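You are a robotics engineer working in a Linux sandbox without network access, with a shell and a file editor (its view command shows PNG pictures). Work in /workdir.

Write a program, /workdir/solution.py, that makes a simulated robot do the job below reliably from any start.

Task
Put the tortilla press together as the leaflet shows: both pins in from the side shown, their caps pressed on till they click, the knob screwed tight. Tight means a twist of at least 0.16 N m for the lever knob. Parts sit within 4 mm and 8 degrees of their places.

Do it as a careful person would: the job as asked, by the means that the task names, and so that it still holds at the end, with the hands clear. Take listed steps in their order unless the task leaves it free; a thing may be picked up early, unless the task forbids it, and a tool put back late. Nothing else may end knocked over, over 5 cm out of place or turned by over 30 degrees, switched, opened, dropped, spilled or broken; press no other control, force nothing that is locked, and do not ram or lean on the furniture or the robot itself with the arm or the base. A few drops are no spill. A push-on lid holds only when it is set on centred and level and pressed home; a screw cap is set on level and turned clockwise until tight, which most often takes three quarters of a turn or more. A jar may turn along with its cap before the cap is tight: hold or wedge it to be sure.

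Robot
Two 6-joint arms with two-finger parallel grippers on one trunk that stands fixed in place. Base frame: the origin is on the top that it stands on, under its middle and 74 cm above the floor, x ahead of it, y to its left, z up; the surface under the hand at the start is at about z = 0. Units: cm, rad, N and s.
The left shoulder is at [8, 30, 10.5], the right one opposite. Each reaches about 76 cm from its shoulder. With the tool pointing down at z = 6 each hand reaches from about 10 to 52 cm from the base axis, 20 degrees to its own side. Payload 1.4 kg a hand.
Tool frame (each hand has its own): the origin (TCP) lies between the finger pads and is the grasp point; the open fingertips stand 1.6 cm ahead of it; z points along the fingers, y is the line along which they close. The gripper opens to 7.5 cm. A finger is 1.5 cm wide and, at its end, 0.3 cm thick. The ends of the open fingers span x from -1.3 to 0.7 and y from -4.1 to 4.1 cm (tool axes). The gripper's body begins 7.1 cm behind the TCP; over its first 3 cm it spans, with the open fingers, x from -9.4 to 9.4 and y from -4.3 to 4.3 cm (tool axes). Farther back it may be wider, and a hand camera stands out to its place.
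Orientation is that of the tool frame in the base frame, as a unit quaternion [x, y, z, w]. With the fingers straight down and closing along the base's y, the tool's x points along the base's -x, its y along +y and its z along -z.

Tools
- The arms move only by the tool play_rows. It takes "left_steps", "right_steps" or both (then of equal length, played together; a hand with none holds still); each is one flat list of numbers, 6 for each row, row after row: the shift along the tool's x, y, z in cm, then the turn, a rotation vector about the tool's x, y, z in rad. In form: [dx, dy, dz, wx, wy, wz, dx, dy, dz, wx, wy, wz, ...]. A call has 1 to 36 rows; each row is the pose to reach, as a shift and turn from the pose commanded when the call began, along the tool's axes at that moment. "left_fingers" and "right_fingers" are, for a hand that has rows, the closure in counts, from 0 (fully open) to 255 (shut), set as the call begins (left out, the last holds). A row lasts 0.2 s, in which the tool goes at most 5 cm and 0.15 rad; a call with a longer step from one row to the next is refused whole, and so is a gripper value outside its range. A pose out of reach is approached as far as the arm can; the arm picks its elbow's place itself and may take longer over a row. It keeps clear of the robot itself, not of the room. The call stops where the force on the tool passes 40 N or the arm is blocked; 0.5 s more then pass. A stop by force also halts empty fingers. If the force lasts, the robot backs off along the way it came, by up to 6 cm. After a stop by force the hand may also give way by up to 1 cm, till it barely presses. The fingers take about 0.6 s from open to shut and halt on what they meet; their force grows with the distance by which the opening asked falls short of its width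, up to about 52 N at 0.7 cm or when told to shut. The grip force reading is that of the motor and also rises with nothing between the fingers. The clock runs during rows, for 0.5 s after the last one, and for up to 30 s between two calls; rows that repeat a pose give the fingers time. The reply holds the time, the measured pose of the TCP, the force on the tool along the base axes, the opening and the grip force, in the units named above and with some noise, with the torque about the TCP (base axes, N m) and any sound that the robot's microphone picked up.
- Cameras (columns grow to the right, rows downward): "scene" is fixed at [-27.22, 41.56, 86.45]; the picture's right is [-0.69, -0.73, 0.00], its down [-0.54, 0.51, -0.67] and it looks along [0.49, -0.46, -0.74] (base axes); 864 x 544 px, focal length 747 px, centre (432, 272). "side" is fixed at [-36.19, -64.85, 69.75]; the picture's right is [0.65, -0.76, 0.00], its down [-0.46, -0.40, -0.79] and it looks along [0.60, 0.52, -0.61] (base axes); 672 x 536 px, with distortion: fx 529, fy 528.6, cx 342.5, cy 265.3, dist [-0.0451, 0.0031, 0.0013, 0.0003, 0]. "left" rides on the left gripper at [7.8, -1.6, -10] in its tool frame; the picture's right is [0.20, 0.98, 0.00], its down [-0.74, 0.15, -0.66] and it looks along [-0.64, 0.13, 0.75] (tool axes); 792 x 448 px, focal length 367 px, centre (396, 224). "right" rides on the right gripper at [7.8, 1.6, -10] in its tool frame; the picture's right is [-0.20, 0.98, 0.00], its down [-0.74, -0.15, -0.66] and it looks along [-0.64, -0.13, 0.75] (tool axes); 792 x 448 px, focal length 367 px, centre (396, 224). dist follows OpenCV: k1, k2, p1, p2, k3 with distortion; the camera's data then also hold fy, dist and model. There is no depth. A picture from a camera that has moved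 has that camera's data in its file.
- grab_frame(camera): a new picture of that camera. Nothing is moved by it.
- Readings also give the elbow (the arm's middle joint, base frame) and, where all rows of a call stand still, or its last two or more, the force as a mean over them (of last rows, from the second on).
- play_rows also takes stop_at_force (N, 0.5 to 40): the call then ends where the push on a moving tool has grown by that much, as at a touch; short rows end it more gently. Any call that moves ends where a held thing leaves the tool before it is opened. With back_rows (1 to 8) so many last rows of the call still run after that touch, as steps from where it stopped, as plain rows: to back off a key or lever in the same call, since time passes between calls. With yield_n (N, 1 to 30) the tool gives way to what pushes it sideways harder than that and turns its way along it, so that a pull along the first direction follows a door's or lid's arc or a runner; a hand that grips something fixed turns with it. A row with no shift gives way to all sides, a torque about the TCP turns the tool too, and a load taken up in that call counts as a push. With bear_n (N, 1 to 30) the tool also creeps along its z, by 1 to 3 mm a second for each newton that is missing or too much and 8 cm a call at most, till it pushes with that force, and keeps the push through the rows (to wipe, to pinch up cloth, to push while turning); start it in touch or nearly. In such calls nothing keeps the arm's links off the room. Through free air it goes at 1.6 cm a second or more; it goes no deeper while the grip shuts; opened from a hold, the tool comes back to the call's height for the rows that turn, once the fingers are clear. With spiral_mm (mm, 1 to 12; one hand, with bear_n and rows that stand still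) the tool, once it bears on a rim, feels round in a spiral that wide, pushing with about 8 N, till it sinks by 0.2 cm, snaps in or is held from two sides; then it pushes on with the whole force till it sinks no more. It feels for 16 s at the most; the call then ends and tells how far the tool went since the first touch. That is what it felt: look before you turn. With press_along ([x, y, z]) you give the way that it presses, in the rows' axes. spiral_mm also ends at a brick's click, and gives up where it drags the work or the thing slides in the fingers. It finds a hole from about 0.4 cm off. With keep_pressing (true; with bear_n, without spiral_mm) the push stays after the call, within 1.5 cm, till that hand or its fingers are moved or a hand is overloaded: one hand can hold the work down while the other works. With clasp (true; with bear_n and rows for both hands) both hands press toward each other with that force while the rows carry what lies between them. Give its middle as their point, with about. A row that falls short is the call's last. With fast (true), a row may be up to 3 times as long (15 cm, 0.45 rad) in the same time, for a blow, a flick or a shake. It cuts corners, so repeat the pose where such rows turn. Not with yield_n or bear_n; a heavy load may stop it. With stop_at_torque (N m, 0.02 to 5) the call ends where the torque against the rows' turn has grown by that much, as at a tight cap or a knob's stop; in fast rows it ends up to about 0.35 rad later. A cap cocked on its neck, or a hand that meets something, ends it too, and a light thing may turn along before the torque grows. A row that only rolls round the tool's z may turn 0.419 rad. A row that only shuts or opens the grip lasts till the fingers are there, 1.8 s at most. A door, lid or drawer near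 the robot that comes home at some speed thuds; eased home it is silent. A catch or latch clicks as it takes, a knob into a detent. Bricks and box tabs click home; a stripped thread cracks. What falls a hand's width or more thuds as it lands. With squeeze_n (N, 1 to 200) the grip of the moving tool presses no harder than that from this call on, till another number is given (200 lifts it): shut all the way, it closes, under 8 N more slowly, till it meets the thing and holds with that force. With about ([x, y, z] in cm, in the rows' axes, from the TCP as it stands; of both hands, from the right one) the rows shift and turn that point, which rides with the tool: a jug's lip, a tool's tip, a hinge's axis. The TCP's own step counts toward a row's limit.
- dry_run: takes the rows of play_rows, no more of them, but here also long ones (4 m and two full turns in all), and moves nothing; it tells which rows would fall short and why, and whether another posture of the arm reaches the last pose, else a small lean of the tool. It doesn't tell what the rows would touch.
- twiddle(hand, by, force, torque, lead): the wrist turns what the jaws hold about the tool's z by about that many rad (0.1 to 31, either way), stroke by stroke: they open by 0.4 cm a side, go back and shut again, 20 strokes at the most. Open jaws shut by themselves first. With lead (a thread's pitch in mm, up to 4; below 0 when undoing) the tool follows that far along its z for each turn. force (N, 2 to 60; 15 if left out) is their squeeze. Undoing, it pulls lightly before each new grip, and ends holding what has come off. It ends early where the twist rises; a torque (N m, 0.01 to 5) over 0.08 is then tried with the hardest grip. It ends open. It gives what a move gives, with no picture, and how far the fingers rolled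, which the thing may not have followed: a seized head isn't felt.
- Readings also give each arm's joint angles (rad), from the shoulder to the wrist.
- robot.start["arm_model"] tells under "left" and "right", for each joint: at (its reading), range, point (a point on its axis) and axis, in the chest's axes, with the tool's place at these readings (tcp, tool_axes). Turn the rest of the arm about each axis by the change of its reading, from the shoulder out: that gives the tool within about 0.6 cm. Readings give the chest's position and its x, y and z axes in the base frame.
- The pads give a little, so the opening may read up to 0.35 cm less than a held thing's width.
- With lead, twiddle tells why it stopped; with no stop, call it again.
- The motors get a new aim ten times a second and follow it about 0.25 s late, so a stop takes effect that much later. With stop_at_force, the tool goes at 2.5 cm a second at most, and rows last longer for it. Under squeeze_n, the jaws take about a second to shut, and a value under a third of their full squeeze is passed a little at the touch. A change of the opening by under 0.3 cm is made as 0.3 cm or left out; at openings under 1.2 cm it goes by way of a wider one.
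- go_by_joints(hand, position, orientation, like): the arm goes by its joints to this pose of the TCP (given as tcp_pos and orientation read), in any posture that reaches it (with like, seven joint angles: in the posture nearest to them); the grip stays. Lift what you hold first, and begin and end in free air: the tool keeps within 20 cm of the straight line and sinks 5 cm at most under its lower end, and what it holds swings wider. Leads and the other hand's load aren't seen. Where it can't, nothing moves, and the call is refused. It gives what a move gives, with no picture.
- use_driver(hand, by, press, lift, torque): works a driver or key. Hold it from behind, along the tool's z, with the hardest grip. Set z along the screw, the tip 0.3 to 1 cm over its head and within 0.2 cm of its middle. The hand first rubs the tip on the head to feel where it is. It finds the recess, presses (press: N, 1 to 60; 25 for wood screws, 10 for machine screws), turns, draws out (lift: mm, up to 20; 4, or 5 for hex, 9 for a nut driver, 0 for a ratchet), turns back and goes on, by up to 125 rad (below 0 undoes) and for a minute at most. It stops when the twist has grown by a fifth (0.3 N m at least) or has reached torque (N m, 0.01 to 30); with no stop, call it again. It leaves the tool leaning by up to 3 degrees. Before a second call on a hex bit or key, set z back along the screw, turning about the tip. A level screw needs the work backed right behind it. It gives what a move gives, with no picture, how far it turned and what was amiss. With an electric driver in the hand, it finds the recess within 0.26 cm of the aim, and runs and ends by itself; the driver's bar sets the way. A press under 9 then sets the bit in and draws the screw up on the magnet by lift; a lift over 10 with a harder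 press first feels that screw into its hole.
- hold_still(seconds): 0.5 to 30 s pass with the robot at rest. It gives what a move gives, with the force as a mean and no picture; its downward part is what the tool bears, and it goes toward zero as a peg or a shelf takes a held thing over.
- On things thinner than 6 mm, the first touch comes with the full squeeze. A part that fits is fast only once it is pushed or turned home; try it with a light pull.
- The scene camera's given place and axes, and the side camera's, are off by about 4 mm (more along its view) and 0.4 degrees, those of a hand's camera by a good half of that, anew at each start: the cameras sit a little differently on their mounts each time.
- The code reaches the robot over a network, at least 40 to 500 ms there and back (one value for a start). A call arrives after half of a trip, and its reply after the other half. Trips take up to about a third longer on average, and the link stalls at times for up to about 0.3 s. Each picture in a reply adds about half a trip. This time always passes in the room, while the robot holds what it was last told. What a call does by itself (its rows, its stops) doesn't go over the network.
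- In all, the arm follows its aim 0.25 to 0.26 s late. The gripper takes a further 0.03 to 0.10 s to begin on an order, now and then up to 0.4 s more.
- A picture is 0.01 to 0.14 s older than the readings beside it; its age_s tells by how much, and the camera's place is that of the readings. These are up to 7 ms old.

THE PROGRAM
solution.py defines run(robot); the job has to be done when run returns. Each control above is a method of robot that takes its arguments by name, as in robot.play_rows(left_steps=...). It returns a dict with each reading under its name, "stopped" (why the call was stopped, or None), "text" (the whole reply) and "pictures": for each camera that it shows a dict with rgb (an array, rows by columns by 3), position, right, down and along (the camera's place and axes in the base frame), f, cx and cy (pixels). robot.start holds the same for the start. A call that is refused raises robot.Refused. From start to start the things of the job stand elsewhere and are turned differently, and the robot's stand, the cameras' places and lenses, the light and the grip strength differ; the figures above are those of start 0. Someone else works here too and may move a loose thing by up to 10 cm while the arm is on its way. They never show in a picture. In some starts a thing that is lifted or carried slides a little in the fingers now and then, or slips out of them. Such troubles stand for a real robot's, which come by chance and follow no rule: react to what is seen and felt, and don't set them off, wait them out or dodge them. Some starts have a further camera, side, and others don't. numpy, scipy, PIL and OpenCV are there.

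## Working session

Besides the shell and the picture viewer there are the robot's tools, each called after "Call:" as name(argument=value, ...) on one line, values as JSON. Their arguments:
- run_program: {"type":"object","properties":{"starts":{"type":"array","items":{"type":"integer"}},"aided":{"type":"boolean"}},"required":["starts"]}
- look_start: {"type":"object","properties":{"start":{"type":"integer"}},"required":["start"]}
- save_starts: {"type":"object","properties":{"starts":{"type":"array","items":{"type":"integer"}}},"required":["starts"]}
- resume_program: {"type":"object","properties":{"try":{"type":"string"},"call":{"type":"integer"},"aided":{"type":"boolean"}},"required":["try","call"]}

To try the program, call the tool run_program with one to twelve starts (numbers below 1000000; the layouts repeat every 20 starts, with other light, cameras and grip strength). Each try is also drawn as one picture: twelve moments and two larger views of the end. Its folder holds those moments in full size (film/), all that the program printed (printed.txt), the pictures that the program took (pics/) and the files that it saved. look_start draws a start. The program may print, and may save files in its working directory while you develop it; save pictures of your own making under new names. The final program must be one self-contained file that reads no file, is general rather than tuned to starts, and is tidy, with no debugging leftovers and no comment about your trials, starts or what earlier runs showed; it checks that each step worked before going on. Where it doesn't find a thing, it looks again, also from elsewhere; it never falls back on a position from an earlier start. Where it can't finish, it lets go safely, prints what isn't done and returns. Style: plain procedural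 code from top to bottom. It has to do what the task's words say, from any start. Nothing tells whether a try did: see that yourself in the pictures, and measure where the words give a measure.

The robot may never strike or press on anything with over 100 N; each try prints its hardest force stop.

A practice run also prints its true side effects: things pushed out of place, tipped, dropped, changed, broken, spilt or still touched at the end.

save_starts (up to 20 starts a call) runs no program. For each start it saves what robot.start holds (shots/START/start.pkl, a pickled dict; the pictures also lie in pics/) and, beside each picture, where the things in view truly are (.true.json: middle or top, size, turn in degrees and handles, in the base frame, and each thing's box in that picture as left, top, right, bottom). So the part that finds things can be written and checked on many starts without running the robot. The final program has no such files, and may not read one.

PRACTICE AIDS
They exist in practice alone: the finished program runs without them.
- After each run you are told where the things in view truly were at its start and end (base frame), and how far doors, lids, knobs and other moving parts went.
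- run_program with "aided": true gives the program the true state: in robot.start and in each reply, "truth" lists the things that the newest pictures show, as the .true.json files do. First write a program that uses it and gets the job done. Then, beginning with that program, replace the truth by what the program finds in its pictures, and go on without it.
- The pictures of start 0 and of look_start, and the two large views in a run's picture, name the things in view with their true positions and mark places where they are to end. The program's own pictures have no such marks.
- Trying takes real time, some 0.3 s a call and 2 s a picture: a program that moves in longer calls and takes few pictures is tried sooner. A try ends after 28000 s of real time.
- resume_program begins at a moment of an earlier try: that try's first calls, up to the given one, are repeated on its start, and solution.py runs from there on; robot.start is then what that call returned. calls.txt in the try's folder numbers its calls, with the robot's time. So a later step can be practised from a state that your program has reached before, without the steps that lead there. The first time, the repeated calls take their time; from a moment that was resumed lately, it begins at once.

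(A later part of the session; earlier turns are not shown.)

Call:
run_program(starts=[305,310,303,304,306,308,309,312], aided=true)

```text
start 305: the program ran to its end; ended at 1639 s after 688 calls; force stops 0; side effects: none; picture: runs/026_start305/film.png
truly, at the start (base frame, cm): press base middle [29.4, -4.6, 3.9], turned -75.0 degrees; upper press plate middle [41.4, 21.5, 2.0], turned 14.0 degrees; press lever middle [35.7, -27.5, 1.9], turned -90.0 degrees; hinge pin middle [40.7, -39.0, 1.3], turned -102.0 degrees; hinge pin middle [46.7, -39.0, 1.3], turned -102.0 degrees; lever knob middle [21.1, -42.5, 2.3], turned 31.0 degrees; pin cap middle [24.2, 23.5, 1.3], turned 172.0 degrees; pin cap middle [24.2, 17.0, 1.3], turned 172.0 degrees; blue plate tray middle [36.2, 24.5, 0.8], turned -90.0 degrees; blue lever tray middle [36.2, -34.5, 0.8], turned -90.0 degrees; teal t-shirt middle [33.9, 53.7, 4.0], its own corners (two of the hem, then the upper outer ends) [[34.1, 45.9, 0.5], [33.9, 52.4, 0.5], [43.0, 58.5, 0.5], [26.0, 47.9, 0.5]], the middle of its top edge [35.5, 61.0, 1.6], 18% lying open; pink washing basket middle [34.2, 53.0, 3.5], turned -90.0 degrees; orange napkin middle [58.6, 53.0, 2.0], its own corners [[50.4, 58.6, 0.5], [53.0, 45.0, 0.5], [64.2, 44.1, 2.7], [67.5, 61.1, 2.2]], 31% lying open; white linen basket middle [58.9, 53.0, 2.3], turned -90.0 degrees; press leaflet middle [63.8, -5.0, 13.3], turned -90.0 degrees; yellow t-shirt middle [34.8, -63.0, 3.9], its own corners (two of the hem, then the upper outer ends) [[34.1, -67.9, 0.6], [35.8, -63.4, 0.5], [42.9, -57.7, 0.5], [24.2, -64.7, 0.5]], the middle of its top edge [33.8, -58.8, 1.1], 18% lying open
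truly, at the end (base frame, cm): press base middle [27.3, -1.4, 3.9], turned -93.0 degrees; upper press plate middle [25.8, -1.2, 4.0], turned -92.0 degrees; press lever middle [26.3, -1.3, 7.1], turned -93.0 degrees; hinge pin middle [17.0, -1.0, 3.3], turned -3.0 degrees; hinge pin middle [37.7, -1.9, 6.5], turned 178.0 degrees; lever knob middle [15.5, -0.7, 9.4], turned 177.0 degrees; pin cap middle [17.2, 2.8, 3.3], turned -1.0 degrees; pin cap middle [37.8, 1.8, 6.6], turned -164.0 degrees; blue lever tray middle [36.2, -34.5, 0.8], turned -90.0 degrees; blue plate tray middle [36.2, 24.5, 0.8], turned -90.0 degrees; teal t-shirt middle [33.9, 53.7, 4.0], its own corners (two of the hem, then the upper outer ends) [[34.1, 45.9, 0.5], [33.9, 52.4, 0.5], [43.0, 58.5, 0.5], [26.0, 47.9, 0.5]], the middle of its top edge [35.5, 61.0, 1.6], 18% lying open; pink washing basket middle [34.2, 53.0, 3.5], turned -90.0 degrees; yellow t-shirt middle [34.8, -63.0, 3.9], its own corners (two of the hem, then the upper outer ends) [[34.1, -67.9, 0.6], [35.8, -63.4, 0.5], [42.9, -57.7, 0.5], [24.2, -64.7, 0.5]], the middle of its top edge [33.8, -58.8, 1.1], 18% lying open; blue washing basket middle [34.2, -63.0, 3.5], turned -90.0 degrees; orange napkin middle [58.6, 53.0, 2.0], its own corners [[50.4, 58.6, 0.5], [53.0, 45.0, 0.5], [64.2, 44.1, 2.7], [67.5, 61.1, 2.2]], 31% lying open; white linen basket middle [58.9, 53.0, 2.3], turned -90.0 degrees
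Trouble (drop): the lever slipped out of the right hand
Trouble (drop): the lever slipped out of the right hand
Trouble (drop): the lever slipped out of the right hand
Trouble (drop): the lever slipped out of the right hand
Trouble (straighten the lever): the lever lies askew
The press is put together.

start 310: the program ran to its end; ended at 2155 s after 875 calls; force stops 0; side effects: none; picture: runs/026_start310/film.png
truly, at the start (base frame, cm): press base middle [28.7, 7.3, 3.9], turned 78.0 degrees; upper press plate middle [41.2, 36.6, 2.0], turned 1.0 degrees; press lever middle [34.8, -13.7, 1.9], turned -92.0 degrees; hinge pin middle [39.4, -25.3, 1.3], turned -104.0 degrees; hinge pin middle [45.4, -25.5, 1.3], turned -104.0 degrees; lever knob middle [22.3, -24.1, 2.3], turned 175.0 degrees; pin cap middle [24.2, 38.5, 1.3], turned 172.0 degrees; pin cap middle [24.2, 32.0, 1.3], turned 172.0 degrees; blue plate tray middle [36.2, 39.5, 0.8], turned -90.0 degrees; blue lever tray middle [35.0, -20.7, 0.8], turned -92.0 degrees; yellow t-shirt middle [34.8, -48.0, 3.9], its own corners (two of the hem, then the upper outer ends) [[34.1, -52.9, 0.6], [35.8, -48.4, 0.5], [42.9, -42.7, 0.5], [24.2, -49.7, 0.5]], the middle of its top edge [33.8, -43.8, 1.1], 18% lying open; blue washing basket middle [34.2, -48.0, 3.5], turned -90.0 degrees; green dish towel middle [58.8, -48.4, 2.2], its own corners [[67.5, -41.9, 0.5], [50.7, -39.2, 0.5], [50.3, -53.8, 0.5], [67.5, -56.2, 0.5]], 25% lying open; grey linen basket middle [58.9, -48.0, 2.3], turned -90.0 degrees; press leaflet middle [63.8, 10.0, 13.3], turned -90.0 degrees; pink washing basket middle [34.2, 68.0, 3.5], turned -90.0 degrees
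truly, at the end (base frame, cm): press base middle [28.3, 6.5, 3.9], turned -83.0 degrees; upper press plate middle [26.8, 6.3, 4.0], turned -83.0 degrees; press lever middle [27.2, 6.3, 7.1], turned -82.0 degrees; hinge pin middle [18.1, 5.2, 3.3], turned -173.0 degrees; hinge pin middle [38.5, 7.7, 6.6], turned -167.0 degrees; lever knob middle [16.5, 4.7, 9.4], turned -35.0 degrees; pin cap middle [38.0, 11.5, 6.6], turned 5.0 degrees; pin cap middle [17.6, 9.0, 3.3], turned 7.0 degrees; blue lever tray middle [35.0, -20.7, 0.8], turned -92.0 degrees; blue plate tray middle [36.2, 39.5, 0.8], turned -90.0 degrees; yellow t-shirt middle [34.8, -48.0, 3.9], its own corners (two of the hem, then the upper outer ends) [[34.1, -52.9, 0.6], [35.8, -48.4, 0.5], [42.9, -42.7, 0.5], [24.2, -49.7, 0.5]], the middle of its top edge [33.8, -43.8, 1.1], 18% lying open; blue washing basket middle [34.2, -48.0, 3.5], turned -90.0 degrees; green dish towel middle [58.8, -48.4, 2.2], its own corners [[67.5, -41.9, 0.5], [50.7, -39.2, 0.5], [50.3, -53.8, 0.5], [67.5, -56.2, 0.5]], 25% lying open; grey linen basket middle [58.9, -48.0, 2.3], turned -90.0 degrees; teal t-shirt middle [33.9, 68.7, 4.0], its own corners (two of the hem, then the upper outer ends) [[34.1, 60.9, 0.5], [33.9, 67.4, 0.5], [43.0, 73.5, 0.5], [26.0, 62.9, 0.5]], the middle of its top edge [35.5, 76.0, 1.6], 18% lying open; pink washing basket middle [34.2, 68.0, 3.5], turned -90.0 degrees
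Trouble (drop): the lever slipped out of the right hand
Trouble (drop): the lever slipped out of the right hand
Trouble (pick): the grip on the lever failed
Trouble (pick): the grip on the lever failed
Trouble (pick): the grip on the lever failed
Trouble (pick): the grip on the lever failed
Trouble (fit the lever): the grip on the lever failed
Trouble (fit the lever): the grip on the lever failed
The press is put together.

start 303: the program ran to its end; ended at 5467 s after 1909 calls; force stops 0; side effects: none; picture: runs/026_start303/film.png
truly, at the start (base frame, cm): press base middle [24.2, -0.5, 3.9], turned -77.0 degrees; upper press plate middle [40.3, 31.5, 2.0], turned -90.0 degrees; press lever middle [34.6, -23.0, 1.9], turned -87.0 degrees; hinge pin middle [40.2, -34.1, 1.3], turned -99.0 degrees; hinge pin middle [46.2, -33.8, 1.3], turned -99.0 degrees; lever knob middle [23.8, -36.6, 2.3], turned 94.0 degrees; pin cap middle [24.2, 28.5, 1.3], turned 172.0 degrees; pin cap middle [24.2, 22.0, 1.3], turned 172.0 degrees; blue plate tray middle [36.2, 29.5, 0.8], turned -90.0 degrees; blue lever tray middle [35.5, -29.9, 0.8], turned -87.0 degrees; yellow t-shirt middle [34.8, -58.0, 3.9], its own corners (two of the hem, then the upper outer ends) [[34.1, -62.9, 0.6], [35.8, -58.4, 0.5], [42.9, -52.7, 0.5], [24.2, -59.7, 0.5]], the middle of its top edge [33.8, -53.8, 1.1], 18% lying open; pink washing basket middle [34.2, 58.0, 3.5], turned -90.0 degrees; teal t-shirt middle [33.9, 58.7, 4.0], its own corners (two of the hem, then the upper outer ends) [[34.1, 50.9, 0.5], [33.9, 57.4, 0.5], [43.0, 63.5, 0.5], [26.0, 52.9, 0.5]], the middle of its top edge [35.5, 66.0, 1.6], 18% lying open; blue washing basket middle [34.2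, -58.0, 3.5], turned -90.0 degrees; orange napkin middle [58.6, 58.0, 2.0], its own corners [[50.4, 63.6, 0.5], [53.0, 50.0, 0.5], [64.2, 49.1, 2.7], [67.5, 66.1, 2.2]], 31% lying open; white linen basket middle [58.9, 58.0, 2.3], turned -90.0 degrees
truly, at the end (base frame, cm): press base middle [27.3, -0.3, 3.9], turned -93.0 degrees; upper press plate middle [25.8, -0.2, 4.0], turned -93.0 degrees; press lever middle [26.2, -0.2, 7.1], turned -93.0 degrees; hinge pin middle [17.0, 0.1, 3.3], turned 177.0 degrees; hinge pin middle [37.6, -0.9, 6.5], turned -89.0 degrees; lever knob middle [15.3, 0.3, 9.4], turned -90.0 degrees; pin cap middle [37.7, 2.9, 6.6], turned -3.0 degrees; pin cap middle [30.5, 30.6, 1.3], turned 8.0 degrees; blue lever tray middle [35.5, -29.9, 0.8], turned -87.0 degrees; blue plate tray middle [36.2, 29.5, 0.8], turned -90.0 degrees; yellow t-shirt middle [34.8, -58.0, 3.9], its own corners (two of the hem, then the upper outer ends) [[34.1, -62.9, 0.6], [35.8, -58.4, 0.5], [42.9, -52.7, 0.5], [24.2, -59.7, 0.5]], the middle of its top edge [33.8, -53.8, 1.1], 18% lying open; teal t-shirt middle [33.9, 58.7, 4.0], its own corners (two of the hem, then the upper outer ends) [[34.1, 50.9, 0.5], [33.9, 57.4, 0.5], [43.0, 63.5, 0.5], [26.0, 52.9, 0.5]], the middle of its top edge [35.5, 66.0, 1.6], 18% lying open; pink washing basket middle [34.2, 58.0, 3.5], turned -90.0 degrees; blue washing basket middle [34.2, -58.0, 3.5], turned -90.0 degrees; orange napkin middle [58.6, 58.0, 2.0], its own corners [[50.4, 63.6, 0.5], [53.0, 50.0, 0.5], [64.2, 49.1, 2.7], [67.5, 66.1, 2.2]], 31% lying open; green dish towel middle [58.8, -58.4, 2.2], its own corners [[67.5, -51.9, 0.5], [50.7, -49.2, 0.5], [50.3, -63.8, 0.5], [67.5, -66.2, 0.5]], 25%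 lying open
Trouble (fit the first cap): the cap did not find its pin
Trouble (fit the first cap): the cap did not find its pin
Trouble (fit the first cap): the cap did not find its pin
Trouble (fit the first cap): the cap did not find its pin
Trouble (fit the first cap): the cap did not find its pin
Trouble (fit the first cap): the cap did not find its pin
Trouble (fit the first cap): the cap did not find its pin
Trouble (fit the first cap): the cap did not find its pin
Trouble (fit the first cap): the cap did not find its pin
Not done: fit the first cap, fit the lever, fit the second pin, fit the second cap, fit the knob, straighten the lever
Trouble (drop): the lever slipped out of the right hand
Trouble (drop): the lever slipped out of the right hand
Trouble (drop): the lever slipped out of the right hand
Trouble (drop): the lever slipped out of the right hand
The press is put together.

start 304: the program ran to its end; ended at 1520 s after 649 calls; force stops 0; side effects: none; picture: runs/026_start304/film.png
truly, at the start (base frame, cm): press base middle [21.2, -10.7, 3.9], turned 74.0 degrees; upper press plate middle [35.3, 21.5, 2.0], turned -90.0 degrees; press lever middle [29.5, -32.6, 1.9], turned -90.0 degrees; hinge pin middle [34.6, -44.0, 1.3], turned -101.0 degrees; hinge pin middle [40.6, -43.9, 1.3], turned -101.0 degrees; lever knob middle [15.6, -49.5, 2.3], turned -53.0 degrees; pin cap middle [19.2, 18.5, 1.3], turned 172.0 degrees; pin cap middle [19.2, 12.0, 1.3], turned 172.0 degrees; blue plate tray middle [31.2, 19.5, 0.8], turned -90.0 degrees; blue lever tray middle [30.1, -39.6, 0.8], turned -90.0 degrees; teal t-shirt middle [28.9, 48.7, 4.0], its own corners (two of the hem, then the upper outer ends) [[29.1, 40.9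, 0.5], [28.9, 47.4, 0.5], [38.0, 53.5, 0.5], [21.0, 42.9, 0.5]], the middle of its top edge [30.5, 56.0, 1.6], 18% lying open; pink washing basket middle [29.2, 48.0, 3.5], turned -90.0 degrees; orange napkin middle [53.6, 48.0, 2.0], its own corners [[45.4, 53.6, 0.5], [48.0, 40.0, 0.5], [59.2, 39.1, 2.7], [62.5, 56.1, 2.2]], 31% lying open; white linen basket middle [53.9, 48.0, 2.3], turned -90.0 degrees; press leaflet middle [58.8, -10.0, 13.3], turned -90.0 degrees; yellow t-shirt middle [29.8, -68.0, 3.9], its own corners (two of the hem, then the upper outer ends) [[29.1, -72.9, 0.6], [30.8, -68.4, 0.5], [37.9, -62.7, 0.5], [19.2, -69.7, 0.5]], the middle of its top edge [28.8, -63.8, 1.1], 18% lying open
truly, at the end (base frame, cm): press base middle [28.6, -5.1, 3.9], turned -90.0 degrees; upper press plate middle [27.1, -5.2, 4.0], turned -90.0 degrees; press lever middle [27.5, -5.0, 7.1], turned -90.0 degrees; hinge pin middle [18.3, -5.1, 3.3], turned 0.0 degrees; hinge pin middle [38.9, -5.2, 6.5], turned -167.0 degrees; lever knob middle [16.6, -5.0, 9.4], turned 53.0 degrees; pin cap middle [18.3, -1.4, 3.3], turned 0.0 degrees; pin cap middle [38.9, -1.5, 6.5], turned 0.0 degrees; blue lever tray middle [30.0, -39.6, 0.8], turned -90.0 degrees; blue plate tray middle [31.2, 19.5, 0.8], turned -90.0 degrees; teal t-shirt middle [28.9, 48.7, 4.0], its own corners (two of the hem, then the upper outer ends) [[29.1, 40.9, 0.5], [28.9, 47.4, 0.5], [38.0, 53.5, 0.5], [21.0, 42.9, 0.5]], the middle of its top edge [30.5, 56.0, 1.6], 18% lying open; pink washing basket middle [29.2, 48.0, 3.5], turned -90.0 degrees; orange napkin middle [53.6, 48.0, 2.0], its own corners [[45.4, 53.6, 0.5], [48.0, 40.0, 0.5], [59.2, 39.1, 2.7], [62.5, 56.1, 2.2]], 31% lying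 open; white linen basket middle [53.9, 48.0, 2.3], turned -90.0 degrees; press leaflet middle [58.8, -10.0, 13.3], turned -90.0 degrees; yellow t-shirt middle [29.8, -68.0, 3.9], its own corners (two of the hem, then the upper outer ends) [[29.1, -72.9, 0.6], [30.8, -68.4, 0.5], [37.9, -62.7, 0.5], [19.2, -69.7, 0.5]], the middle of its top edge [28.8, -63.8, 1.1], 18% lying open
Trouble (drop): the lever slipped out of the right hand
Trouble (drop): the lever slipped out of the right hand
Trouble (drop): the lever slipped out of the right hand
Trouble (drop): the lever slipped out of the right hand
The press is put together.

start 306: the program ran to its end; ended at 1521 s after 557 calls; force stops 0; side effects: none; picture: runs/026_start306/film.png
truly, at the start (base frame, cm): press base middle [32.2, 8.6, 3.9], turned -73.0 degrees; upper press plate middle [39.7, 34.8, 2.0], turned -34.0 degrees; press lever middle [34.7, -13.1, 1.9], turned -91.0 degrees; hinge pin middle [39.6, -24.6, 1.3], turned -102.0 degrees; hinge pin middle [45.6, -24.6, 1.3], turned -102.0 degrees; lever knob middle [24.5, -27.1, 2.3], turned -104.0 degrees; pin cap middle [23.3, 38.1, 1.3], turned 172.0 degrees; pin cap middle [23.3, 31.6, 1.3], turned 172.0 degrees; blue plate tray middle [35.4, 39.1, 0.8], turned -91.0 degrees; blue lever tray middle [35.1, -20.1, 0.8], turned -91.0 degrees; yellow t-shirt middle [34.8, -48.0, 3.9], its own corners (two of the hem, then the upper outer ends) [[34.1, -52.9, 0.6], [35.8, -48.4, 0.5], [42.9, -42.7, 0.5], [24.2, -49.7, 0.5]], the middle of its top edge [33.8, -43.8, 1.1], 18% lying open; blue washing basket middle [34.2, -48.0, 3.5], turned -90.0 degrees; green dish towel middle [58.8, -48.4, 2.2], its own corners [[67.5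, -41.9, 0.5], [50.7, -39.2, 0.5], [50.3, -53.8, 0.5], [67.5, -56.2, 0.5]], 25% lying open; grey linen basket middle [58.9, -48.0, 2.3], turned -90.0 degrees; press leaflet middle [63.8, 10.0, 13.3], turned -90.0 degrees; pink washing basket middle [34.2, 68.0, 3.5], turned -90.0 degrees
truly, at the end (base frame, cm): press base middle [29.4, 4.7, 3.9], turned -89.0 degrees; upper press plate middle [27.8, 4.7, 4.0], turned -88.0 degrees; press lever middle [34.9, -8.8, 1.9], turned 123.0 degrees; hinge pin middle [39.6, -25.0, 1.3], turned -103.0 degrees; hinge pin middle [45.6, -25.0, 1.3], turned -103.0 degrees; lever knob middle [24.6, -27.5, 2.3], turned -104.0 degrees; pin cap middle [23.3, 38.1, 1.3], turned 171.0 degrees; pin cap middle [23.3, 31.6, 1.3], turned 171.0 degrees; blue plate tray middle [35.4, 39.1, 0.8], turned -91.0 degrees; blue lever tray middle [35.1, -20.4, 0.8], turned -90.0 degrees; yellow t-shirt middle [34.8, -48.0, 3.9], its own corners (two of the hem, then the upper outer ends) [[34.1, -52.9, 0.6], [35.8, -48.4, 0.5], [42.9, -42.7, 0.5], [24.2, -49.7, 0.5]], the middle of its top edge [33.8, -43.8, 1.1], 18% lying open; blue washing basket middle [34.2, -48.0, 3.5], turned -90.0 degrees; green dish towel middle [58.8, -48.4, 2.2], its own corners [[67.5, -41.9, 0.5], [50.7, -39.2, 0.5], [50.3, -53.8, 0.5], [67.5, -56.2, 0.5]], 25% lying open; grey linen basket middle [58.9, -48.0, 2.3], turned -90.0 degrees; press leaflet middle [63.8, 10.0, 13.3], turned -90.0 degrees; teal t-shirt middle [33.9, 68.7, 4.0], its own corners (two of the hem, then the upper outer ends) [[34.1, 60.9, 0.5], [33.9, 67.4, 0.5], [43.0, 73.5, 0.5], [26.0, 62.9, 0.5]], the middle of its top edge [35.5, 76.0, 1.6], 18% lying open
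Trouble (find the base): the knob was not found
Trouble (fit the first pin): the pin cannot be gripped where it lies
Trouble (fit the first pin): the pin cannot be gripped where it lies
Trouble (fit the first pin): the pin cannot be gripped where it lies
Trouble (fit the first pin): the pin cannot be gripped where it lies
Trouble (fit the first pin): the pin cannot be gripped where it lies
Trouble (fit the first pin): the pin cannot be gripped where it lies
Trouble (fit the first pin): the pin cannot be gripped where it lies
Trouble (fit the first pin): the pin cannot be gripped where it lies
Trouble (fit the first pin): the pin cannot be gripped where it lies
Not done: fit the first pin, fit the first cap, fit the lever, fit the second pin, fit the second cap, fit the knob, straighten the lever
Trouble (drop): the lever slipped out of the right hand
Trouble (pick): the grip on the lever failed
Trouble (pick): the grip on the lever failed
Trouble (pick): the grip on the lever failed
Trouble (pick): the grip on the lever failed
Trouble (fit the lever): the grip on the lever failed
Trouble (fit the lever): the grip on the lever failed
Trouble (fit the lever): the grip on the lever failed
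Trouble (fit the lever): the grip on the lever failed
Trouble (fit the lever): the grip on the lever failed
Trouble (fit the lever): the grip on the lever failed
Trouble (fit the lever): the grip on the lever failed
Trouble (fit the lever): the grip on the lever failed
Trouble (fit the lever): the grip on the lever failed
Not done: fit the lever, fit the second pin, fit the second cap, fit the knob, straighten the lever

start 308: the program ran to its end; ended at 1449 s after 641 calls; force stops 0; side effects: none; picture: runs/026_start308/film.png
truly, at the start (base frame, cm): press base middle [22.0, -7.3, 3.9], turned -114.0 degrees; upper press plate middle [44.0, 28.4, 2.0], turned -9.0 degrees; press lever middle [35.1, -29.4, 1.9], turned -90.0 degrees; hinge pin middle [40.0, -40.9, 1.3], turned -102.0 degrees; hinge pin middle [46.0, -40.9, 1.3], turned -102.0 degrees; lever knob middle [20.2, -47.3, 2.3], turned -85.0 degrees; pin cap middle [24.2, 23.5, 1.3], turned 171.0 degrees; pin cap middle [24.2, 17.0, 1.3], turned 171.0 degrees; blue plate tray middle [36.2, 24.5, 0.8], turned -90.0 degrees; blue lever tray middle [35.5, -36.4, 0.8], turned -90.0 degrees; teal t-shirt middle [33.9, 53.7, 4.0], its own corners (two of the hem, then the upper outer ends) [[34.1, 45.9, 0.5], [33.9, 52.4, 0.5], [43.0, 58.5, 0.5], [26.0, 47.9, 0.5]], the middle of its top edge [35.5, 61.0, 1.6], 18% lying open; pink washing basket middle [34.2, 53.0, 3.5], turned -90.0 degrees; orange napkin middle [58.6, 53.0, 2.0], its own corners [[50.4, 58.6, 0.5], [53.0, 45.0, 0.5], [64.2, 44.1, 2.7], [67.5, 61.1, 2.2]], 31% lying open; white linen basket middle [58.9, 53.0, 2.3], turned -90.0 degrees; press leaflet middle [63.9, -6.3, 13.3], turned -90.0 degrees; yellow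 t-shirt middle [34.8, -63.0, 3.9], its own corners (two of the hem, then the upper outer ends) [[34.1, -67.9, 0.6], [35.8, -63.4, 0.5], [42.9, -57.7, 0.5], [24.2, -64.7, 0.5]], the middle of its top edge [33.8, -58.8, 1.1], 18% lying open
truly, at the end (base frame, cm): press base middle [27.1, -4.6, 3.9], turned -90.0 degrees; upper press plate middle [25.6, -4.7, 4.0], turned -90.0 degrees; press lever middle [26.0, -4.5, 7.1], turned -90.0 degrees; hinge pin middle [37.4, -4.7, 6.5], turned -178.0 degrees; hinge pin middle [16.8, -4.7, 3.3], turned -180.0 degrees; lever knob middle [15.2, -4.5, 9.4], turned 146.0 degrees; pin cap middle [16.8, -0.9, 3.3], turned 0.0 degrees; pin cap middle [37.4, -0.9, 6.6], turned -175.0 degrees; blue lever tray middle [35.8, -36.4, 0.8], turned -90.0 degrees; blue plate tray middle [36.2, 24.5, 0.8], turned -90.0 degrees; teal t-shirt middle [33.9, 53.7, 4.0], its own corners (two of the hem, then the upper outer ends) [[34.1, 45.9, 0.5], [33.9, 52.4, 0.5], [43.0, 58.5, 0.5], [26.0, 47.9, 0.5]], the middle of its top edge [35.5, 61.0, 1.6], 18% lying open; pink washing basket middle [34.2, 53.0, 3.5], turned -90.0 degrees; yellow t-shirt middle [34.8, -63.0, 3.9], its own corners (two of the hem, then the upper outer ends) [[34.1, -67.9, 0.6], [35.8, -63.4, 0.5], [42.9, -57.7, 0.5], [24.2, -64.7, 0.5]], the middle of its top edge [33.8, -58.8, 1.1], 18% lying open; blue washing basket middle [34.2, -63.0, 3.5], turned -90.0 degrees; orange napkin middle [58.6, 53.0, 2.0], its own corners [[50.4, 58.6, 0.5], [53.0, 45.0, 0.5], [64.2, 44.1, 2.7], [67.5, 61.1, 2.2]], 31% lying open; white linen basket middle [58.9, 53.0, 2.3], turned -90.0 degrees
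Trouble (drop): the lever slipped out of the right hand
Trouble (drop): the lever slipped out of the right hand
Trouble (drop): the lever slipped out of the right hand
Trouble (drop): the lever slipped out of the right hand
The press is put together.

start 309: the program ran to its end; ended at 1772 s after 776 calls; force stops 0; side effects: none; picture: runs/026_start309/film.png
truly, at the start (base frame, cm): press base middle [41.1, -5.2, 3.9], turned -19.0 degrees; upper press plate middle [41.1, 21.1, 2.0], turned 109.0 degrees; press lever middle [34.3, -28.6, 1.9], turned -93.0 degrees; hinge pin middle [38.7, -40.3, 1.3], turned -105.0 degrees; hinge pin middle [44.7, -40.6, 1.3], turned -105.0 degrees; lever knob middle [20.7, -41.7, 2.3], turned -42.0 degrees; pin cap middle [24.2, 23.5, 1.3], turned 172.0 degrees; pin cap middle [24.2, 17.0, 1.3], turned 172.0 degrees; blue plate tray middle [36.2, 24.5, 0.8], turned -90.0 degrees; blue lever tray middle [34.4, -35.6, 0.8], turned -93.0 degrees; teal t-shirt middle [33.9, 53.7, 4.0], its own corners (two of the hem, then the upper outer ends) [[34.1, 45.9, 0.5], [33.9, 52.4, 0.5], [43.0, 58.5, 0.5], [26.0, 47.9, 0.5]], the middle of its top edge [35.5, 61.0, 1.6], 18% lying open; pink washing basket middle [34.2, 53.0, 3.5], turned -90.0 degrees; orange napkin middle [58.6, 53.0, 2.0], its own corners [[50.4, 58.6, 0.5], [53.0, 45.0, 0.5], [64.2, 44.1, 2.7], [67.5, 61.1, 2.2]], 31% lying open; white linen basket middle [58.9, 53.0, 2.3], turned -90.0 degrees; press leaflet middle [63.8, -5.0, 13.3], turned -90.0 degrees; yellow t-shirt middle [34.8, -63.0, 3.9], its own corners (two of the hem, then the upper outer ends) [[34.1, -67.9, 0.6], [35.8, -63.4, 0.5], [42.9, -57.7, 0.5], [24.2, -64.7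, 0.5]], the middle of its top edge [33.8, -58.8, 1.1], 18% lying open
truly, at the end (base frame, cm): press base middle [27.6, -3.0, 3.9], turned -91.0 degrees; upper press plate middle [26.1, -3.0, 4.0], turned -91.0 degrees; press lever middle [26.4, -3.1, 7.1], turned -91.0 degrees; hinge pin middle [17.3, -2.9, 3.3], turned -1.0 degrees; hinge pin middle [37.8, -3.2, 6.6], turned -179.0 degrees; lever knob middle [15.6, -3.0, 9.4], turned 99.0 degrees; pin cap middle [17.4, 0.8, 3.3], turned -1.0 degrees; pin cap middle [37.9, 0.6, 6.6], turned -4.0 degrees; blue lever tray middle [34.4, -35.6, 0.8], turned -93.0 degrees; blue plate tray middle [36.2, 24.5, 0.8], turned -90.0 degrees; teal t-shirt middle [33.9, 53.7, 4.0], its own corners (two of the hem, then the upper outer ends) [[34.1, 45.9, 0.5], [33.9, 52.4, 0.5], [43.0, 58.5, 0.5], [26.0, 47.9, 0.5]], the middle of its top edge [35.5, 61.0, 1.6], 18% lying open; pink washing basket middle [34.2, 53.0, 3.5], turned -90.0 degrees; yellow t-shirt middle [34.8, -63.0, 3.9], its own corners (two of the hem, then the upper outer ends) [[34.1, -67.9, 0.6], [35.8, -63.4, 0.5], [42.9, -57.7, 0.5], [24.2, -64.7, 0.5]], the middle of its top edge [33.8, -58.8, 1.1], 18% lying open; blue washing basket middle [34.2, -63.0, 3.5], turned -90.0 degrees; orange napkin middle [58.6, 53.0, 2.0], its own corners [[50.4, 58.6, 0.5], [53.0, 45.0, 0.5], [64.2, 44.1, 2.7], [67.5, 61.1, 2.2]], 31% lying open; white linen basket middle [58.9, 53.0, 2.3], turned -90.0 degrees
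Trouble (drop): the lever slipped out of the right hand
Trouble (drop): the lever slipped out of the right hand
Trouble (drop): the lever slipped out of the right hand
Trouble (drop): the lever slipped out of the right hand
The press is put together.

start 312: the program ran to its end; ended at 1834 s after 746 calls; force stops 0; side effects: none; picture: runs/026_start312/film.png
truly, at the start (base frame, cm): press base middle [33.6, 9.3, 3.9], turned -113.0 degrees; upper press plate middle [40.4, 42.8, 2.0], turned 111.0 degrees; press lever middle [34.3, -14.2, 1.9], turned -95.0 degrees; hinge pin middle [38.3, -26.0, 1.3], turned -107.0 degrees; hinge pin middle [44.2, -26.5, 1.3], turned -107.0 degrees; lever knob middle [19.2, -28.3, 2.3], turned -132.0 degrees; pin cap middle [24.2, 38.5, 1.3], turned 171.0 degrees; pin cap middle [24.2, 32.0, 1.3], turned 171.0 degrees; blue plate tray middle [36.2, 39.5, 0.8], turned -90.0 degrees; blue lever tray middle [34.2, -21.2, 0.8], turned -95.0 degrees; yellow t-shirt middle [34.8, -48.0, 3.9], its own corners (two of the hem, then the upper outer ends) [[34.1, -52.9, 0.6], [35.8, -48.4, 0.5], [42.9, -42.7, 0.5], [24.2, -49.7, 0.5]], the middle of its top edge [33.8, -43.8, 1.1], 18% lying open; blue washing basket middle [34.2, -48.0, 3.5], turned -90.0 degrees; green dish towel middle [58.8, -48.4, 2.2], its own corners [[67.5, -41.9, 0.5], [50.7, -39.2, 0.5], [50.3, -53.8, 0.5], [67.5, -56.2, 0.5]], 25% lying open; grey linen basket middle [58.9, -48.0, 2.3], turned -90.0 degrees; press leaflet middle [63.8, 10.0, 13.3], turned -90.0 degrees; pink washing basket middle [34.2, 68.0, 3.5], turned -90.0 degrees
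truly, at the end (base frame, cm): press base middle [28.7, 7.3, 3.9], turned -86.0 degrees; upper press plate middle [27.2, 6.9, 4.0], turned -88.0 degrees; press lever middle [27.5, 7.3, 7.1], turned -86.0 degrees; hinge pin middle [38.9, 8.0, 6.6], turned -175.0 degrees; hinge pin middle [18.4, 6.6, 3.3], turned 3.0 degrees; lever knob middle [16.7, 6.5, 9.4], turned 50.0 degrees; pin cap middle [18.2, 10.3, 3.3], turned 3.0 degrees; pin cap middle [38.6, 11.8, 6.6], turned 3.0 degrees; blue lever tray middle [34.2, -21.2, 0.8], turned -95.0 degrees; blue plate tray middle [36.2, 39.5, 0.8], turned -90.0 degrees; yellow t-shirt middle [34.8, -48.0, 3.9], its own corners (two of the hem, then the upper outer ends) [[34.1, -52.9, 0.6], [35.8, -48.4, 0.5], [42.9, -42.7, 0.5], [24.2, -49.7, 0.5]], the middle of its top edge [33.8, -43.8, 1.1], 18% lying open; blue washing basket middle [34.2, -48.0, 3.5], turned -90.0 degrees; green dish towel middle [58.8, -48.4, 2.2], its own corners [[67.5, -41.9, 0.5], [50.7, -39.2, 0.5], [50.3, -53.8, 0.5], [67.5, -56.2, 0.5]], 25% lying open; grey linen basket middle [58.9, -48.0, 2.3], turned -90.0 degrees; teal t-shirt middle [33.9, 68.7, 4.0], its own corners (two of the hem, then the upper outer ends) [[34.1, 60.9, 0.5], [33.9, 67.4, 0.5], [43.0, 73.5, 0.5], [26.0, 62.9, 0.5]], the middle of its top edge [35.5, 76.0, 1.6], 18% lying open; pink washing basket middle [34.2, 68.0, 3.5], turned -90.0 degrees
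Trouble (drop): the lever slipped out of the right hand
Trouble (drop): the lever slipped out of the right hand
Trouble (drop): the lever slipped out of the right hand
Trouble (pick): the right hand cannot reach
Trouble (pick): the right hand cannot reach
Trouble (pick): the right hand cannot reach
The press is put together.
```

```bash
cd /workdir; L() { sed -E 's/ +/ /g' $1 | grep -vE " play .*head pan|KEEP" ; }; L runs/026_start306/log.txt | awk '/STAGE fit the first pin/{f=1} !f&&/knob|STAGE|TROUBLE|fingers/{print} f{print; if(++n>14) exit}' | grep -v "fingers left" | cut -c1-150 | awk '!/fingers/ || (++k%6==0)'
```

```text
1 1s REL plate [14.83 22.86 -1.90] 39 lever [-3.95 -21.48 -2.00] -18 knob [-17.80 -31.89 -1.60] -31 base [32.2, 8.6, 3.9] 17.00
1 1s STAGE find the base wall 1 cpu 0
29 62s obs p18 r knob 0.38/0.38/0.20 new UNSEEN sur 0 d 0.07 0.3 r 22 
33 68s fingers right 0.57 [0.46 0.12 -0.34] [-0.00 -0.07 0.22]
33 68s obs p21 r knob 0.41/0.39 new UNSEEN sur 4 d 0.35 5.4 r 20 
35 73s obs p22 r knob 0.00 new UNSEEN sur 3 d 2.24 0.1 r 21 
37 77s obs p23 r knob 0.00/0.20 new UNSEEN sur 0 d 0.19 0.2 r 20 
39 81s obs p24 r knob 0.00 new UNSEEN sur 8 d 3.51 0.2 r 19 
41 85s obs p25 r knob 0.42/0.40 new UNSEEN sur 1 d 0.23 1.3 r 19 
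43 90s obs p26 r knob 0.15/0.00 new UNSEEN sur 8 d 3.48 0.5 r 26 
45 95s fingers right 0.62 [0.47 0.12 -0.34] [-0.03 -0.11 0.24]
45 95s obs p27 r knob 0.14 new UNSEEN sur 3 d 1.98 0.2 r 20 
47 98s obs p28 r knob 0.18 new UNSEEN sur 2 d 1.75 0.4 r 21 
49 102s obs p29 r knob 0.00 new UNSEEN sur 3 d 2.04 0.2 r 21 
51 106s obs p30 r knob 0.17 new UNSEEN sur 3 d 2.06 0.1 r 20 
53 111s obs p31 r knob 0.18/0.21 new UNSEEN sur 0 d 0.80 0.1 r 23 
55 115s obs p32 r knob 0.00 new UNSEEN sur 5 d 2.78 0.3 r 21 
57 118s fingers right 0.62 [0.48 0.12 -0.34] [-0.03 -0.12 0.27]
57 118s obs p33 r knob 0.16 new UNSEEN sur 4 d 2.51 0.3 r 21 
57 118s TROUBLE the knob was not found
100 217s obs p49 r knob 0.47/0.46/0.22/0.47 new sur 3 d 0.53 4.8 r 20 err[0.23 0.03 0.04]
102 221s REL plate [10.82 29.92 -1.90] 55 lever [4.99 -17.89 -2.00] -2 knob [-5.45 -31.71 -1.60] -15 base [29.4, 4.7, 3.9] 1.00
102 221s STAGE set the base out wall 343 cpu 70
103 223s REL plate [10.82 29.92 -1.90] 55 lever [4.99 -17.89 -2.00] -2 knob [-5.45 -31.71 -1.60] -15 base [29.4, 4.7, 3.9] 1.00
103 223s STAGE fit the plate wall 344 cpu 70
142 325s REL plate [-1.60 0.03 0.10] 1 lever [4.99 -17.89 -2.00] -2 knob [-5.45 -31.71 -1.60] -15 base [29.4, 4.7, 3.9] 1.00
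142 325s STAGE fit the first pin wall 481 cpu 81
150 339s fingers right 0.59 [0.47 0.12 -0.34] [-0.02 -0.12 0.28]
150 339s obs p64 r pin 1 0.31/0.54/0.31/0.54 new sur 1 d 0.19 2.0 r 27 err[13.91 24.28 -0.42]
150 339s TROUBLE the pin cannot be gripped where it lies
155 350s obs p65 l base 0.63/0.63 sur 2 d 0.16 0.6 r 28 err[-0.06 0.29 0.07] yaw 1.1
156 354s TROUBLE the pin cannot be gripped where it lies
159 360s obs p66 l base 0.59/0.60 sur 1 d 0.10 0.3 r 28 err[-0.04 0.26 0.06] yaw 1.1
160 365s TROUBLE the pin cannot be gripped where it lies
163 371s obs p67 l base 0.60/0.60 sur 1 d 0.11 0.3 r 27 err[-0.03 0.26 0.06] yaw 1.0
164 376s TROUBLE the pin cannot be gripped where it lies
167 381s obs p68 l base 0.61/0.61 sur 1 d 0.17 0.3 r 27 err[-0.03 0.25 0.06] yaw 1.0
```

```bash
cd /workdir; L() { sed -E 's/ +/ /g' $1 | grep -vE " play .*head pan|KEEP|fingers (left|right)" ; }; L runs/026_start303/log.txt | awk '/STAGE fit the first pin/{f=1} f{print; if(/TROUBLE/) exit}' | cut -c1-130 | awk '!/obs .* l base/ || (++k<9)' | head -75
```

```text
89 211s STAGE fit the first pin wall 323 cpu 43
95 221s obs p36 r pin 1 0.26/0.21 new UNSEEN sur 0 d 0.43 2.8 r 20 
97 225s obs p37 r pin 1 0.51/0.50/0.51/0.26/0.51 new sur 0 d 0.09 1.0 r 20 err[-0.24 -0.40 -0.04]
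100 232s obs p38 r pin 1 0.62/0.62 sur 2 d 0.26 0.6 r 20 err[-0.08 -0.49 -0.05]
102 235s obs p39 r pin 1 0.62/0.62 sur 0 d 0.03 0.2 r 18 err[-0.08 -0.50 -0.05]
108 251s grasp right pin 1 [-0.07 -0.04 -0.02] [0.21 0.15 0.04] gap 1.64 57.20
110 253s obs p40 r pin 1 0.65/0.65 sur 1 d 0.09 0.5 r 16 err[0.01 -0.61 0.03]
113 260s obs p41 r base 0.65/0.66 sur 2 d 0.21 0.5 r 29 err[0.20 0.12 0.01] yaw -1.1
115 263s obs p42 r base 0.64/0.64 sur 2 d 0.09 0.1 r 26 err[0.24 0.12 0.01] yaw -1.0
119 275s obs p43 l base 0.51/0.50 sur 1 d 0.05 0.2 r 26 err[0.20 0.14 0.01] yaw -0.9
119 275s obs p43 l pin 1 0.58/0.58 sur 1 d 0.21 0.1 r 36 err[-0.05 0.11 0.03]
121 282s obs p44 l base 0.48/0.49 sur 17 d 0.70 1.9 r 24 err[0.12 0.02 0.02] yaw -0.9
121 282s obs p44 l pin 1 0.48/0.55 sur 5 d 0.44 0.8 r 29 err[0.22 0.13 0.22]
125 298s feel [0.00 0.00] [-0.17 0.09 -0.20]
128 309s feel [0.00 0.14] [-0.21 0.09 -0.11]
131 320s feel [-0.12 0.07] [-0.33 0.06 -0.24]
137 340s feel [-0.12 -0.07] [-0.37 0.05 -0.41]
143 359s feel [-0.00 -0.14] [0.08 0.84 -0.04]
144 359s obs p45 l base 0.55/0.56 sur 4 d 0.09 0.3 r 24 err[0.09 0.05 0.02] yaw -0.8
146 365s obs p46 l base 0.56/0.56 sur 1 d 0.04 0.2 r 24 err[0.09 0.05 0.02] yaw -0.7
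146 365s push 0 [0.09 2.18 0.01] [-0.08 0.13 -0.17]
148 370s obs p47 l base 0.56/0.56 sur 1 d 0.02 0.1 r 24 err[0.09 0.05 0.02] yaw -0.7
148 370s push 0 [0.07 3.43 0.02] [-0.23 0.30 -0.26]
150 375s obs p48 l base 0.52/0.52 sur 1 d 0.02 0.1 r 24 err[0.09 0.05 0.02] yaw -0.7
150 375s push 0 [0.06 4.83 0.07] [-0.07 0.13 -0.03]
152 380s obs p49 l base 0.44/0.44 sur 1 d 0.01 0.1 r 24 err[0.09 0.06 0.02] yaw -0.7
152 380s push 0 [0.14 5.48 0.08] [-0.13 0.22 -0.20]
158 391s obs p50 r base 0.59/0.59 sur 4 d 0.39 0.4 r 21 err[0.10 0.10 0.03] yaw -0.7
158 391s obs p50 r pin 1 0.46/0.47 sur 0 d 0.03 0.1 r 17 err[0.03 0.07 0.05]
159 393s REL plate [-1.51 0.15 0.10] 0 lever [8.08 -22.33 -2.00] 5 knob [-2.23 -36.30 -1.60] 186 base [27.3, -0.4, 3.9] -2.00
159 393s STAGE fit the first cap wall 571 cpu 58
165 404s obs p53 l cap 1 0.69/0.68/0.65/0.66/0.69 new sur 2 d 1.02 0.9 r 20 err[-0.11 -0.01 -0.02]
167 409s obs p54 l cap 1 0.69/0.69 sur 6 d 0.59 1.0 r 19 err[0.04 -0.13 -0.05]
167 409s ends -0.68 0.08
167 409s relocate left -0.24 0 [24.24 21.87 1.25] -90.00
170 413s obs p55 l cap 1 0.67/0.67 sur 2 d 0.16 0.3 r 18 err[0.09 -0.21 -0.05]
172 416s obs p56 l cap 1 0.67/0.67 sur 2 d 0.10 0.1 r 16 err[0.15 -0.25 -0.06]
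177 428s grasp left cap 1 [-0.02 0.05 0.04] [-0.22 -0.24 0.23] gap 1.66 57.90
188 452s obs p57 l cap 1 0.68/0.68 sur 0 d 0.23 1.2 r 17 err[0.03 0.55 -0.05]
190 455s obs p58 l cap 1 0.70/0.70 sur 2 d 0.08 0.2 r 15 err[0.10 0.54 -0.05]
194 464s grasp left cap 1 [0.00 -0.03 0.10] [0.08 -0.02 -0.16] gap 1.64 57.70
196 466s obs p59 l cap 1 0.58/0.58 sur 1 d 0.15 1.5 r 14 err[0.29 0.54 -0.07]
198 470s obs p60 l base 0.52/0.52 sur 15 d 0.64 0.7 r 27 err[0.16 0.03 -0.00] yaw -0.8
200 474s obs p61 l cap 1 0.56/0.57 sur 0 d 0.04 0.4 r 14 err[0.36 0.63 0.23]
202 478s obs p62 l cap 1 0.56/0.53 sur 0 d 0.01 0.1 r 14 err[0.23 0.62 0.23]
204 484s obs p63 r base 0.63/0.63 sur 4 d 0.30 0.6 r 21 err[0.20 0.01 -0.01] yaw -0.9
204 484s obs p63 r cap 1 0.42/0.43 sur 9 d 0.44 0.1 r 27 err[0.17 0.31 -0.05]
206 491s obs p64 r base 0.60/0.61 sur 3 d 0.20 0.5 r 25 err[0.18 0.05 -0.01] yaw -1.0
206 491s obs p64 r cap 1 0.52/0.53 sur 1 d 0.24 0.3 r 23 err[0.23 0.14 0.08]
211 507s home [0.06 0.05 0.07 0.00 0.00 -0.00]
217 528s cap [0.00 0.08] 0.55 [-0.19 -0.03 -0.28]
219 530s obs p65 l cap 1 0.53/0.55 sur 0 d 0.02 0.0 r 14 err[0.29 0.33 0.02]
222 542s cap [0.00 0.24] 0.55 [-0.25 -0.04 -0.10]
224 544s obs p66 l cap 1 0.54/0.55 sur 0 d 0.01 0.0 r 14 err[0.22 0.36 0.08]
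227 557s cap [-0.14 0.16] 0.55 [-0.34 -0.11 -0.17]
228 561s cap [-0.14 0.16] 0.95 [-0.58 -0.04 -0.33]
230 563s obs p67 l cap 1 0.54/0.55 sur 0 d 0.01 0.0 r 14 err[0.30 0.38 0.03]
233 576s cap [-0.14 0.00] 0.55 [-0.42 -0.10 -0.36]
235 577s obs p68 l cap 1 0.56/0.58 sur 0 d 0.01 0.1 r 14 err[0.23 0.40 0.08]
241 600s cap [-0.00 -0.08] 0.55 [-0.28 -0.18 -0.40]
243 601s obs p69 l cap 1 0.57/0.57 sur 0 d 0.01 0.0 r 14 err[0.33 0.33 0.13]
249 624s cap [0.14 -0.00] 0.55 [-0.12 -0.13 -0.26]
250 628s cap [0.14 -0.00] 0.95 [-0.21 -0.10 -0.52]
252 630s obs p70 l cap 1 0.52/0.56 sur 0 d 0.01 0.0 r 14 err[0.25 0.35 0.07]
255 643s cap [0.14 0.16] 0.55 [-0.05 -0.18 -0.10]
257 644s obs p71 l cap 1 0.53/0.56 sur 0 d 0.01 0.0 r 14 err[0.29 0.42 0.09]
260 657s cap [0.00 0.40] 0.55 [-0.34 -0.12 0.03]
262 659s obs p72 l cap 1 0.56/0.59 sur 0 d 0.01 0.0 r 14 err[0.29 0.39 0.05]
265 672s cap [-0.19 0.34] 0.55 [-0.39 -0.13 -0.06]
267 673s obs p73 l cap 1 0.58/0.55 sur 0 d 0.01 0.0 r 14 err[0.34 0.37 0.12]
270 686s cap [-0.30 0.18] 0.55 [-0.62 -0.15 -0.20]
272 688s obs p74 l cap 1 0.60/0.59 sur 0 d 0.01 0.0 r 14 err[0.29 0.35 0.05]
275 701s cap [-0.30 -0.02] 0.55 [-0.51 -0.17 -0.39]
277 702s obs p75 l cap 1 0.55/0.57 sur 0 d 0.01 0.0 r 14 err[0.27 0.45 0.08]
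281 719s cap [-0.19 -0.18] 0.55 [-0.42 -0.18 -0.65]
```

```bash
cd /workdir; ls runs/026_start303/pics/*.png | sed -n '55,72p' | xargs -n1 basename | tr '\n' ' '; sed -n 1,16p dev/sheet.py; L() { sed -E 's/ +/ /g' $1 | grep -vE " play .*head pan|KEEP|fingers (left|right)" ; }; L runs/026_start303/log.txt | awk '/STAGE fit the first cap/{f=1} /STAGE fit the lever/{exit} f' | grep -E "home|TROUBLE|grasp|ends|relocate| cap \[0.00 0.08|r cap 1" | cut -c1-120 | tail -52;  L runs/026_start303/log.txt | awk '/STAGE fit the second cap/{f=1} /STAGE fit the knob/{exit} f' | grep -E "home|TROUBLE|grasp|ends|relocate| cap \[|r cap" | cut -c1-120
```

```text
1090_right.png 1093_right.png 1095_right.png 1106_left.png 1115_left.png 1121_left.png 1127_left.png 112_right.png 1133_left.png 1140_left.png 1146_left.png 1151_left.png 1158_left.png 115_scene.png 1163_left.png 116_side.png 1171_left.png 1180_left.png import sys
from PIL import Image, ImageDraw
def sheet(files, out, cols=4, w=450, crop=None):
    ims=[Image.open(f).convert('RGB') for f in files]
    if crop: ims=[i.crop(crop) for i in ims]
    h=int(w*ims[0].size[1]/ims[0].size[0])
    W=Image.new('RGB',(cols*w,h*((len(ims)+cols-1)//cols)))
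    for k,(im,f) in enumerate(zip(ims,files)):
        im=im.resize((w,h),Image.LANCZOS); ImageDraw.Draw(im).text((3,3),f.split('/')[-1],fill=(255,255,0))
        W.paste(im,((k%cols)*w,(k//cols)*h))
    W.save(out)
if __name__=='__main__':
    a=sys.argv[1:]; crop=None
    if ',' in a[2]: crop=tuple(map(int,a.pop(2).split(',')))
    sheet(a[2:],'/workdir/tmp/s.png',int(a[0]),int(a[1]),crop)
612 1668s home [-0.01 0.02 0.06 0.01 -0.00 0.00]
616 1683s cap [0.00 0.08] 0.55 [-0.25 0.09 -0.20]
617 1687s cap [0.00 0.08] 0.95 [-0.31 0.12 -0.39]
726 2009s TROUBLE the cap did not find its pin
744 2048s obs p159 r cap 1 0.40/0.44 sur 8 d 0.40 0.3 r 28 err[0.33 0.23 -0.08]
746 2054s obs p160 r cap 1 0.44/0.45 sur 1 d 0.20 0.2 r 24 err[0.40 0.07 0.02]
751 2073s home [0.05 0.04 0.11 0.00 -0.00 0.00]
756 2091s cap [0.00 0.08] 0.55 [-0.25 0.00 -0.10]
757 2096s cap [0.00 0.08] 0.95 [-0.32 0.04 -0.37]
871 2440s TROUBLE the cap did not find its pin
889 2480s obs p183 r cap 1 0.44/0.45 sur 6 d 0.51 0.7 r 25 err[0.53 -0.03 0.22]
893 2495s obs p184 r cap 1 0.52/0.53 sur 0 d 0.11 0.2 r 24 err[0.38 0.04 0.14]
897 2508s home [-0.14 0.05 -0.03 0.00 -0.00 0.00]
903 2530s cap [0.00 0.08] 0.55 [-0.17 0.09 -0.19]
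904 2534s cap [0.00 0.08] 0.95 [-0.30 0.10 -0.36]
999 2812s TROUBLE the cap did not find its pin
1018 2856s obs p207 r cap 1 0.68/0.68 sur 1 d 0.27 0.4 r 30 err[0.26 0.30 0.33]
1021 2866s obs p208 r cap 1 0.47/0.46 sur 6 d 0.29 0.5 r 23 err[0.37 0.11 0.05]
1023 2874s obs p209 r cap 1 0.40/0.44 sur 1 d 0.08 0.3 r 25 err[0.33 0.15 -0.01]
1027 2888s home [-0.04 0.02 0.03 0.00 0.00 -0.00]
1031 2903s cap [0.00 0.08] 0.55 [-0.27 -0.03 -0.21]
1032 2907s cap [0.00 0.08] 0.95 [-0.37 0.03 -0.36]
1139 3224s TROUBLE the cap did not find its pin
1157 3264s obs p232 r cap 1 0.39/0.45 LOOSE sur 2 d 0.43 1.6 r 25 err[0.45 0.17 -0.05]
1159 3269s obs p233 r cap 1 0.48/0.48 sur 0 d 0.12 0.1 r 25 err[0.46 0.10 0.05]
1164 3288s home [-0.06 0.06 -0.07 -0.00 0.00 0.00]
1168 3303s cap [0.00 0.08] 0.55 [-0.23 0.08 -0.20]
1169 3307s cap [0.00 0.08] 0.95 [-0.31 0.12 -0.27]
1269 3601s TROUBLE the cap did not find its pin
1285 3635s obs p256 r cap 1 0.42/0.43 sur 8 d 0.54 1.0 r 22 err[0.43 -0.00 0.19]
1289 3652s obs p257 r cap 1 0.56/0.56 sur 1 d 0.13 0.4 r 23 err[0.39 0.11 0.09]
1293 3665s home [-0.20 0.01 -0.05 -0.00 0.01 0.00]
1297 3680s cap [0.00 0.08] 0.55 [-0.19 0.04 -0.10]
1298 3684s cap [0.00 0.08] 0.95 [-0.29 0.06 -0.31]
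1395 3971s TROUBLE the cap did not find its pin
1419 4024s grasp right lever [-0.17 0.01 -0.13] [0.71 -0.34 0.06] gap 1.36 57.80
1425 4038s TROUBLE the lever slipped out of the right hand
1443 4114s relocate right -11.30 -23.11 [36.00 -22.50 2.12] 0.00
1452 4134s grasp right lever [0.04 0.02 0.18] [22.93 0.27 -0.23] gap 1.34 58.30
1466 4170s relocate right -11.43 0 [36.00 -22.50 1.35] 0.00
1476 4222s grasp right lever [-0.05 0.06 0.00] [0.92 -0.25 -0.07] gap 1.34 58.10
1494 4256s grasp right lever [0.01 0.04 -0.01] [0.51 -0.14 -0.04] gap 1.34 58.30
1499 4266s TROUBLE the lever slipped out of the right hand
1511 4300s relocate right -9.13 0 [36.00 -22.50 1.35] 0.00
1520 4347s grasp right lever [0.13 -0.05 0.18] [0.39 0.24 -0.10] gap 1.34 58.20
1536 4377s grasp right lever [-0.10 0.03 0.17] [0.55 -0.26 -0.01] gap 1.34 57.90
1542 4391s TROUBLE the lever slipped out of the right hand
1554 4427s relocate right -11.30 -26.11 [36.00 -22.50 2.22] 0.00
1563 4472s grasp right lever [0.12 0.05 0.20] [26.86 -0.06 -0.04] gap 1.36 57.90
1587 4558s grasp right lever [0.15 0.06 -0.04] [0.44 -0.12 0.31] gap 1.36 57.70
1594 4572s TROUBLE the lever slipped out of the right hand
1616 4658s grasp right lever [0.08 0.03 0.07] [-0.37 -0.02 0.09] gap 1.36 58.30
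1699 4871s ends -0.63 0.59
1709 4894s grasp left cap 2 [-0.02 0.00 0.06] [0.16 -0.06 0.19] gap 1.64 58.20
1720 4919s obs p354 r cap 2 0.00/0.00 UNSEEN sur 0 d 0.00 0.0 r 25 err[0.44 0.02 0.07]
1723 4931s obs p355 r cap 2 0.62/0.66 sur 5 d 0.45 1.4 r 22 err[0.57 -0.42 0.05]
1725 4938s obs p356 r cap 2 0.42/0.44 sur 2 d 0.20 0.2 r 29 err[0.61 -0.32 -0.11]
1732 4961s home [-0.13 0.19 0.16 0.01 0.00 0.00]
1736 4976s cap [0.00 0.08] 0.55 [-0.06 0.51 0.01]
1737 4980s cap [0.00 0.08] 0.95 [-0.00 0.79 -0.01]
1738 4985s cap [0.00 0.08] 1.50 [-0.10 1.21 -0.05]
```

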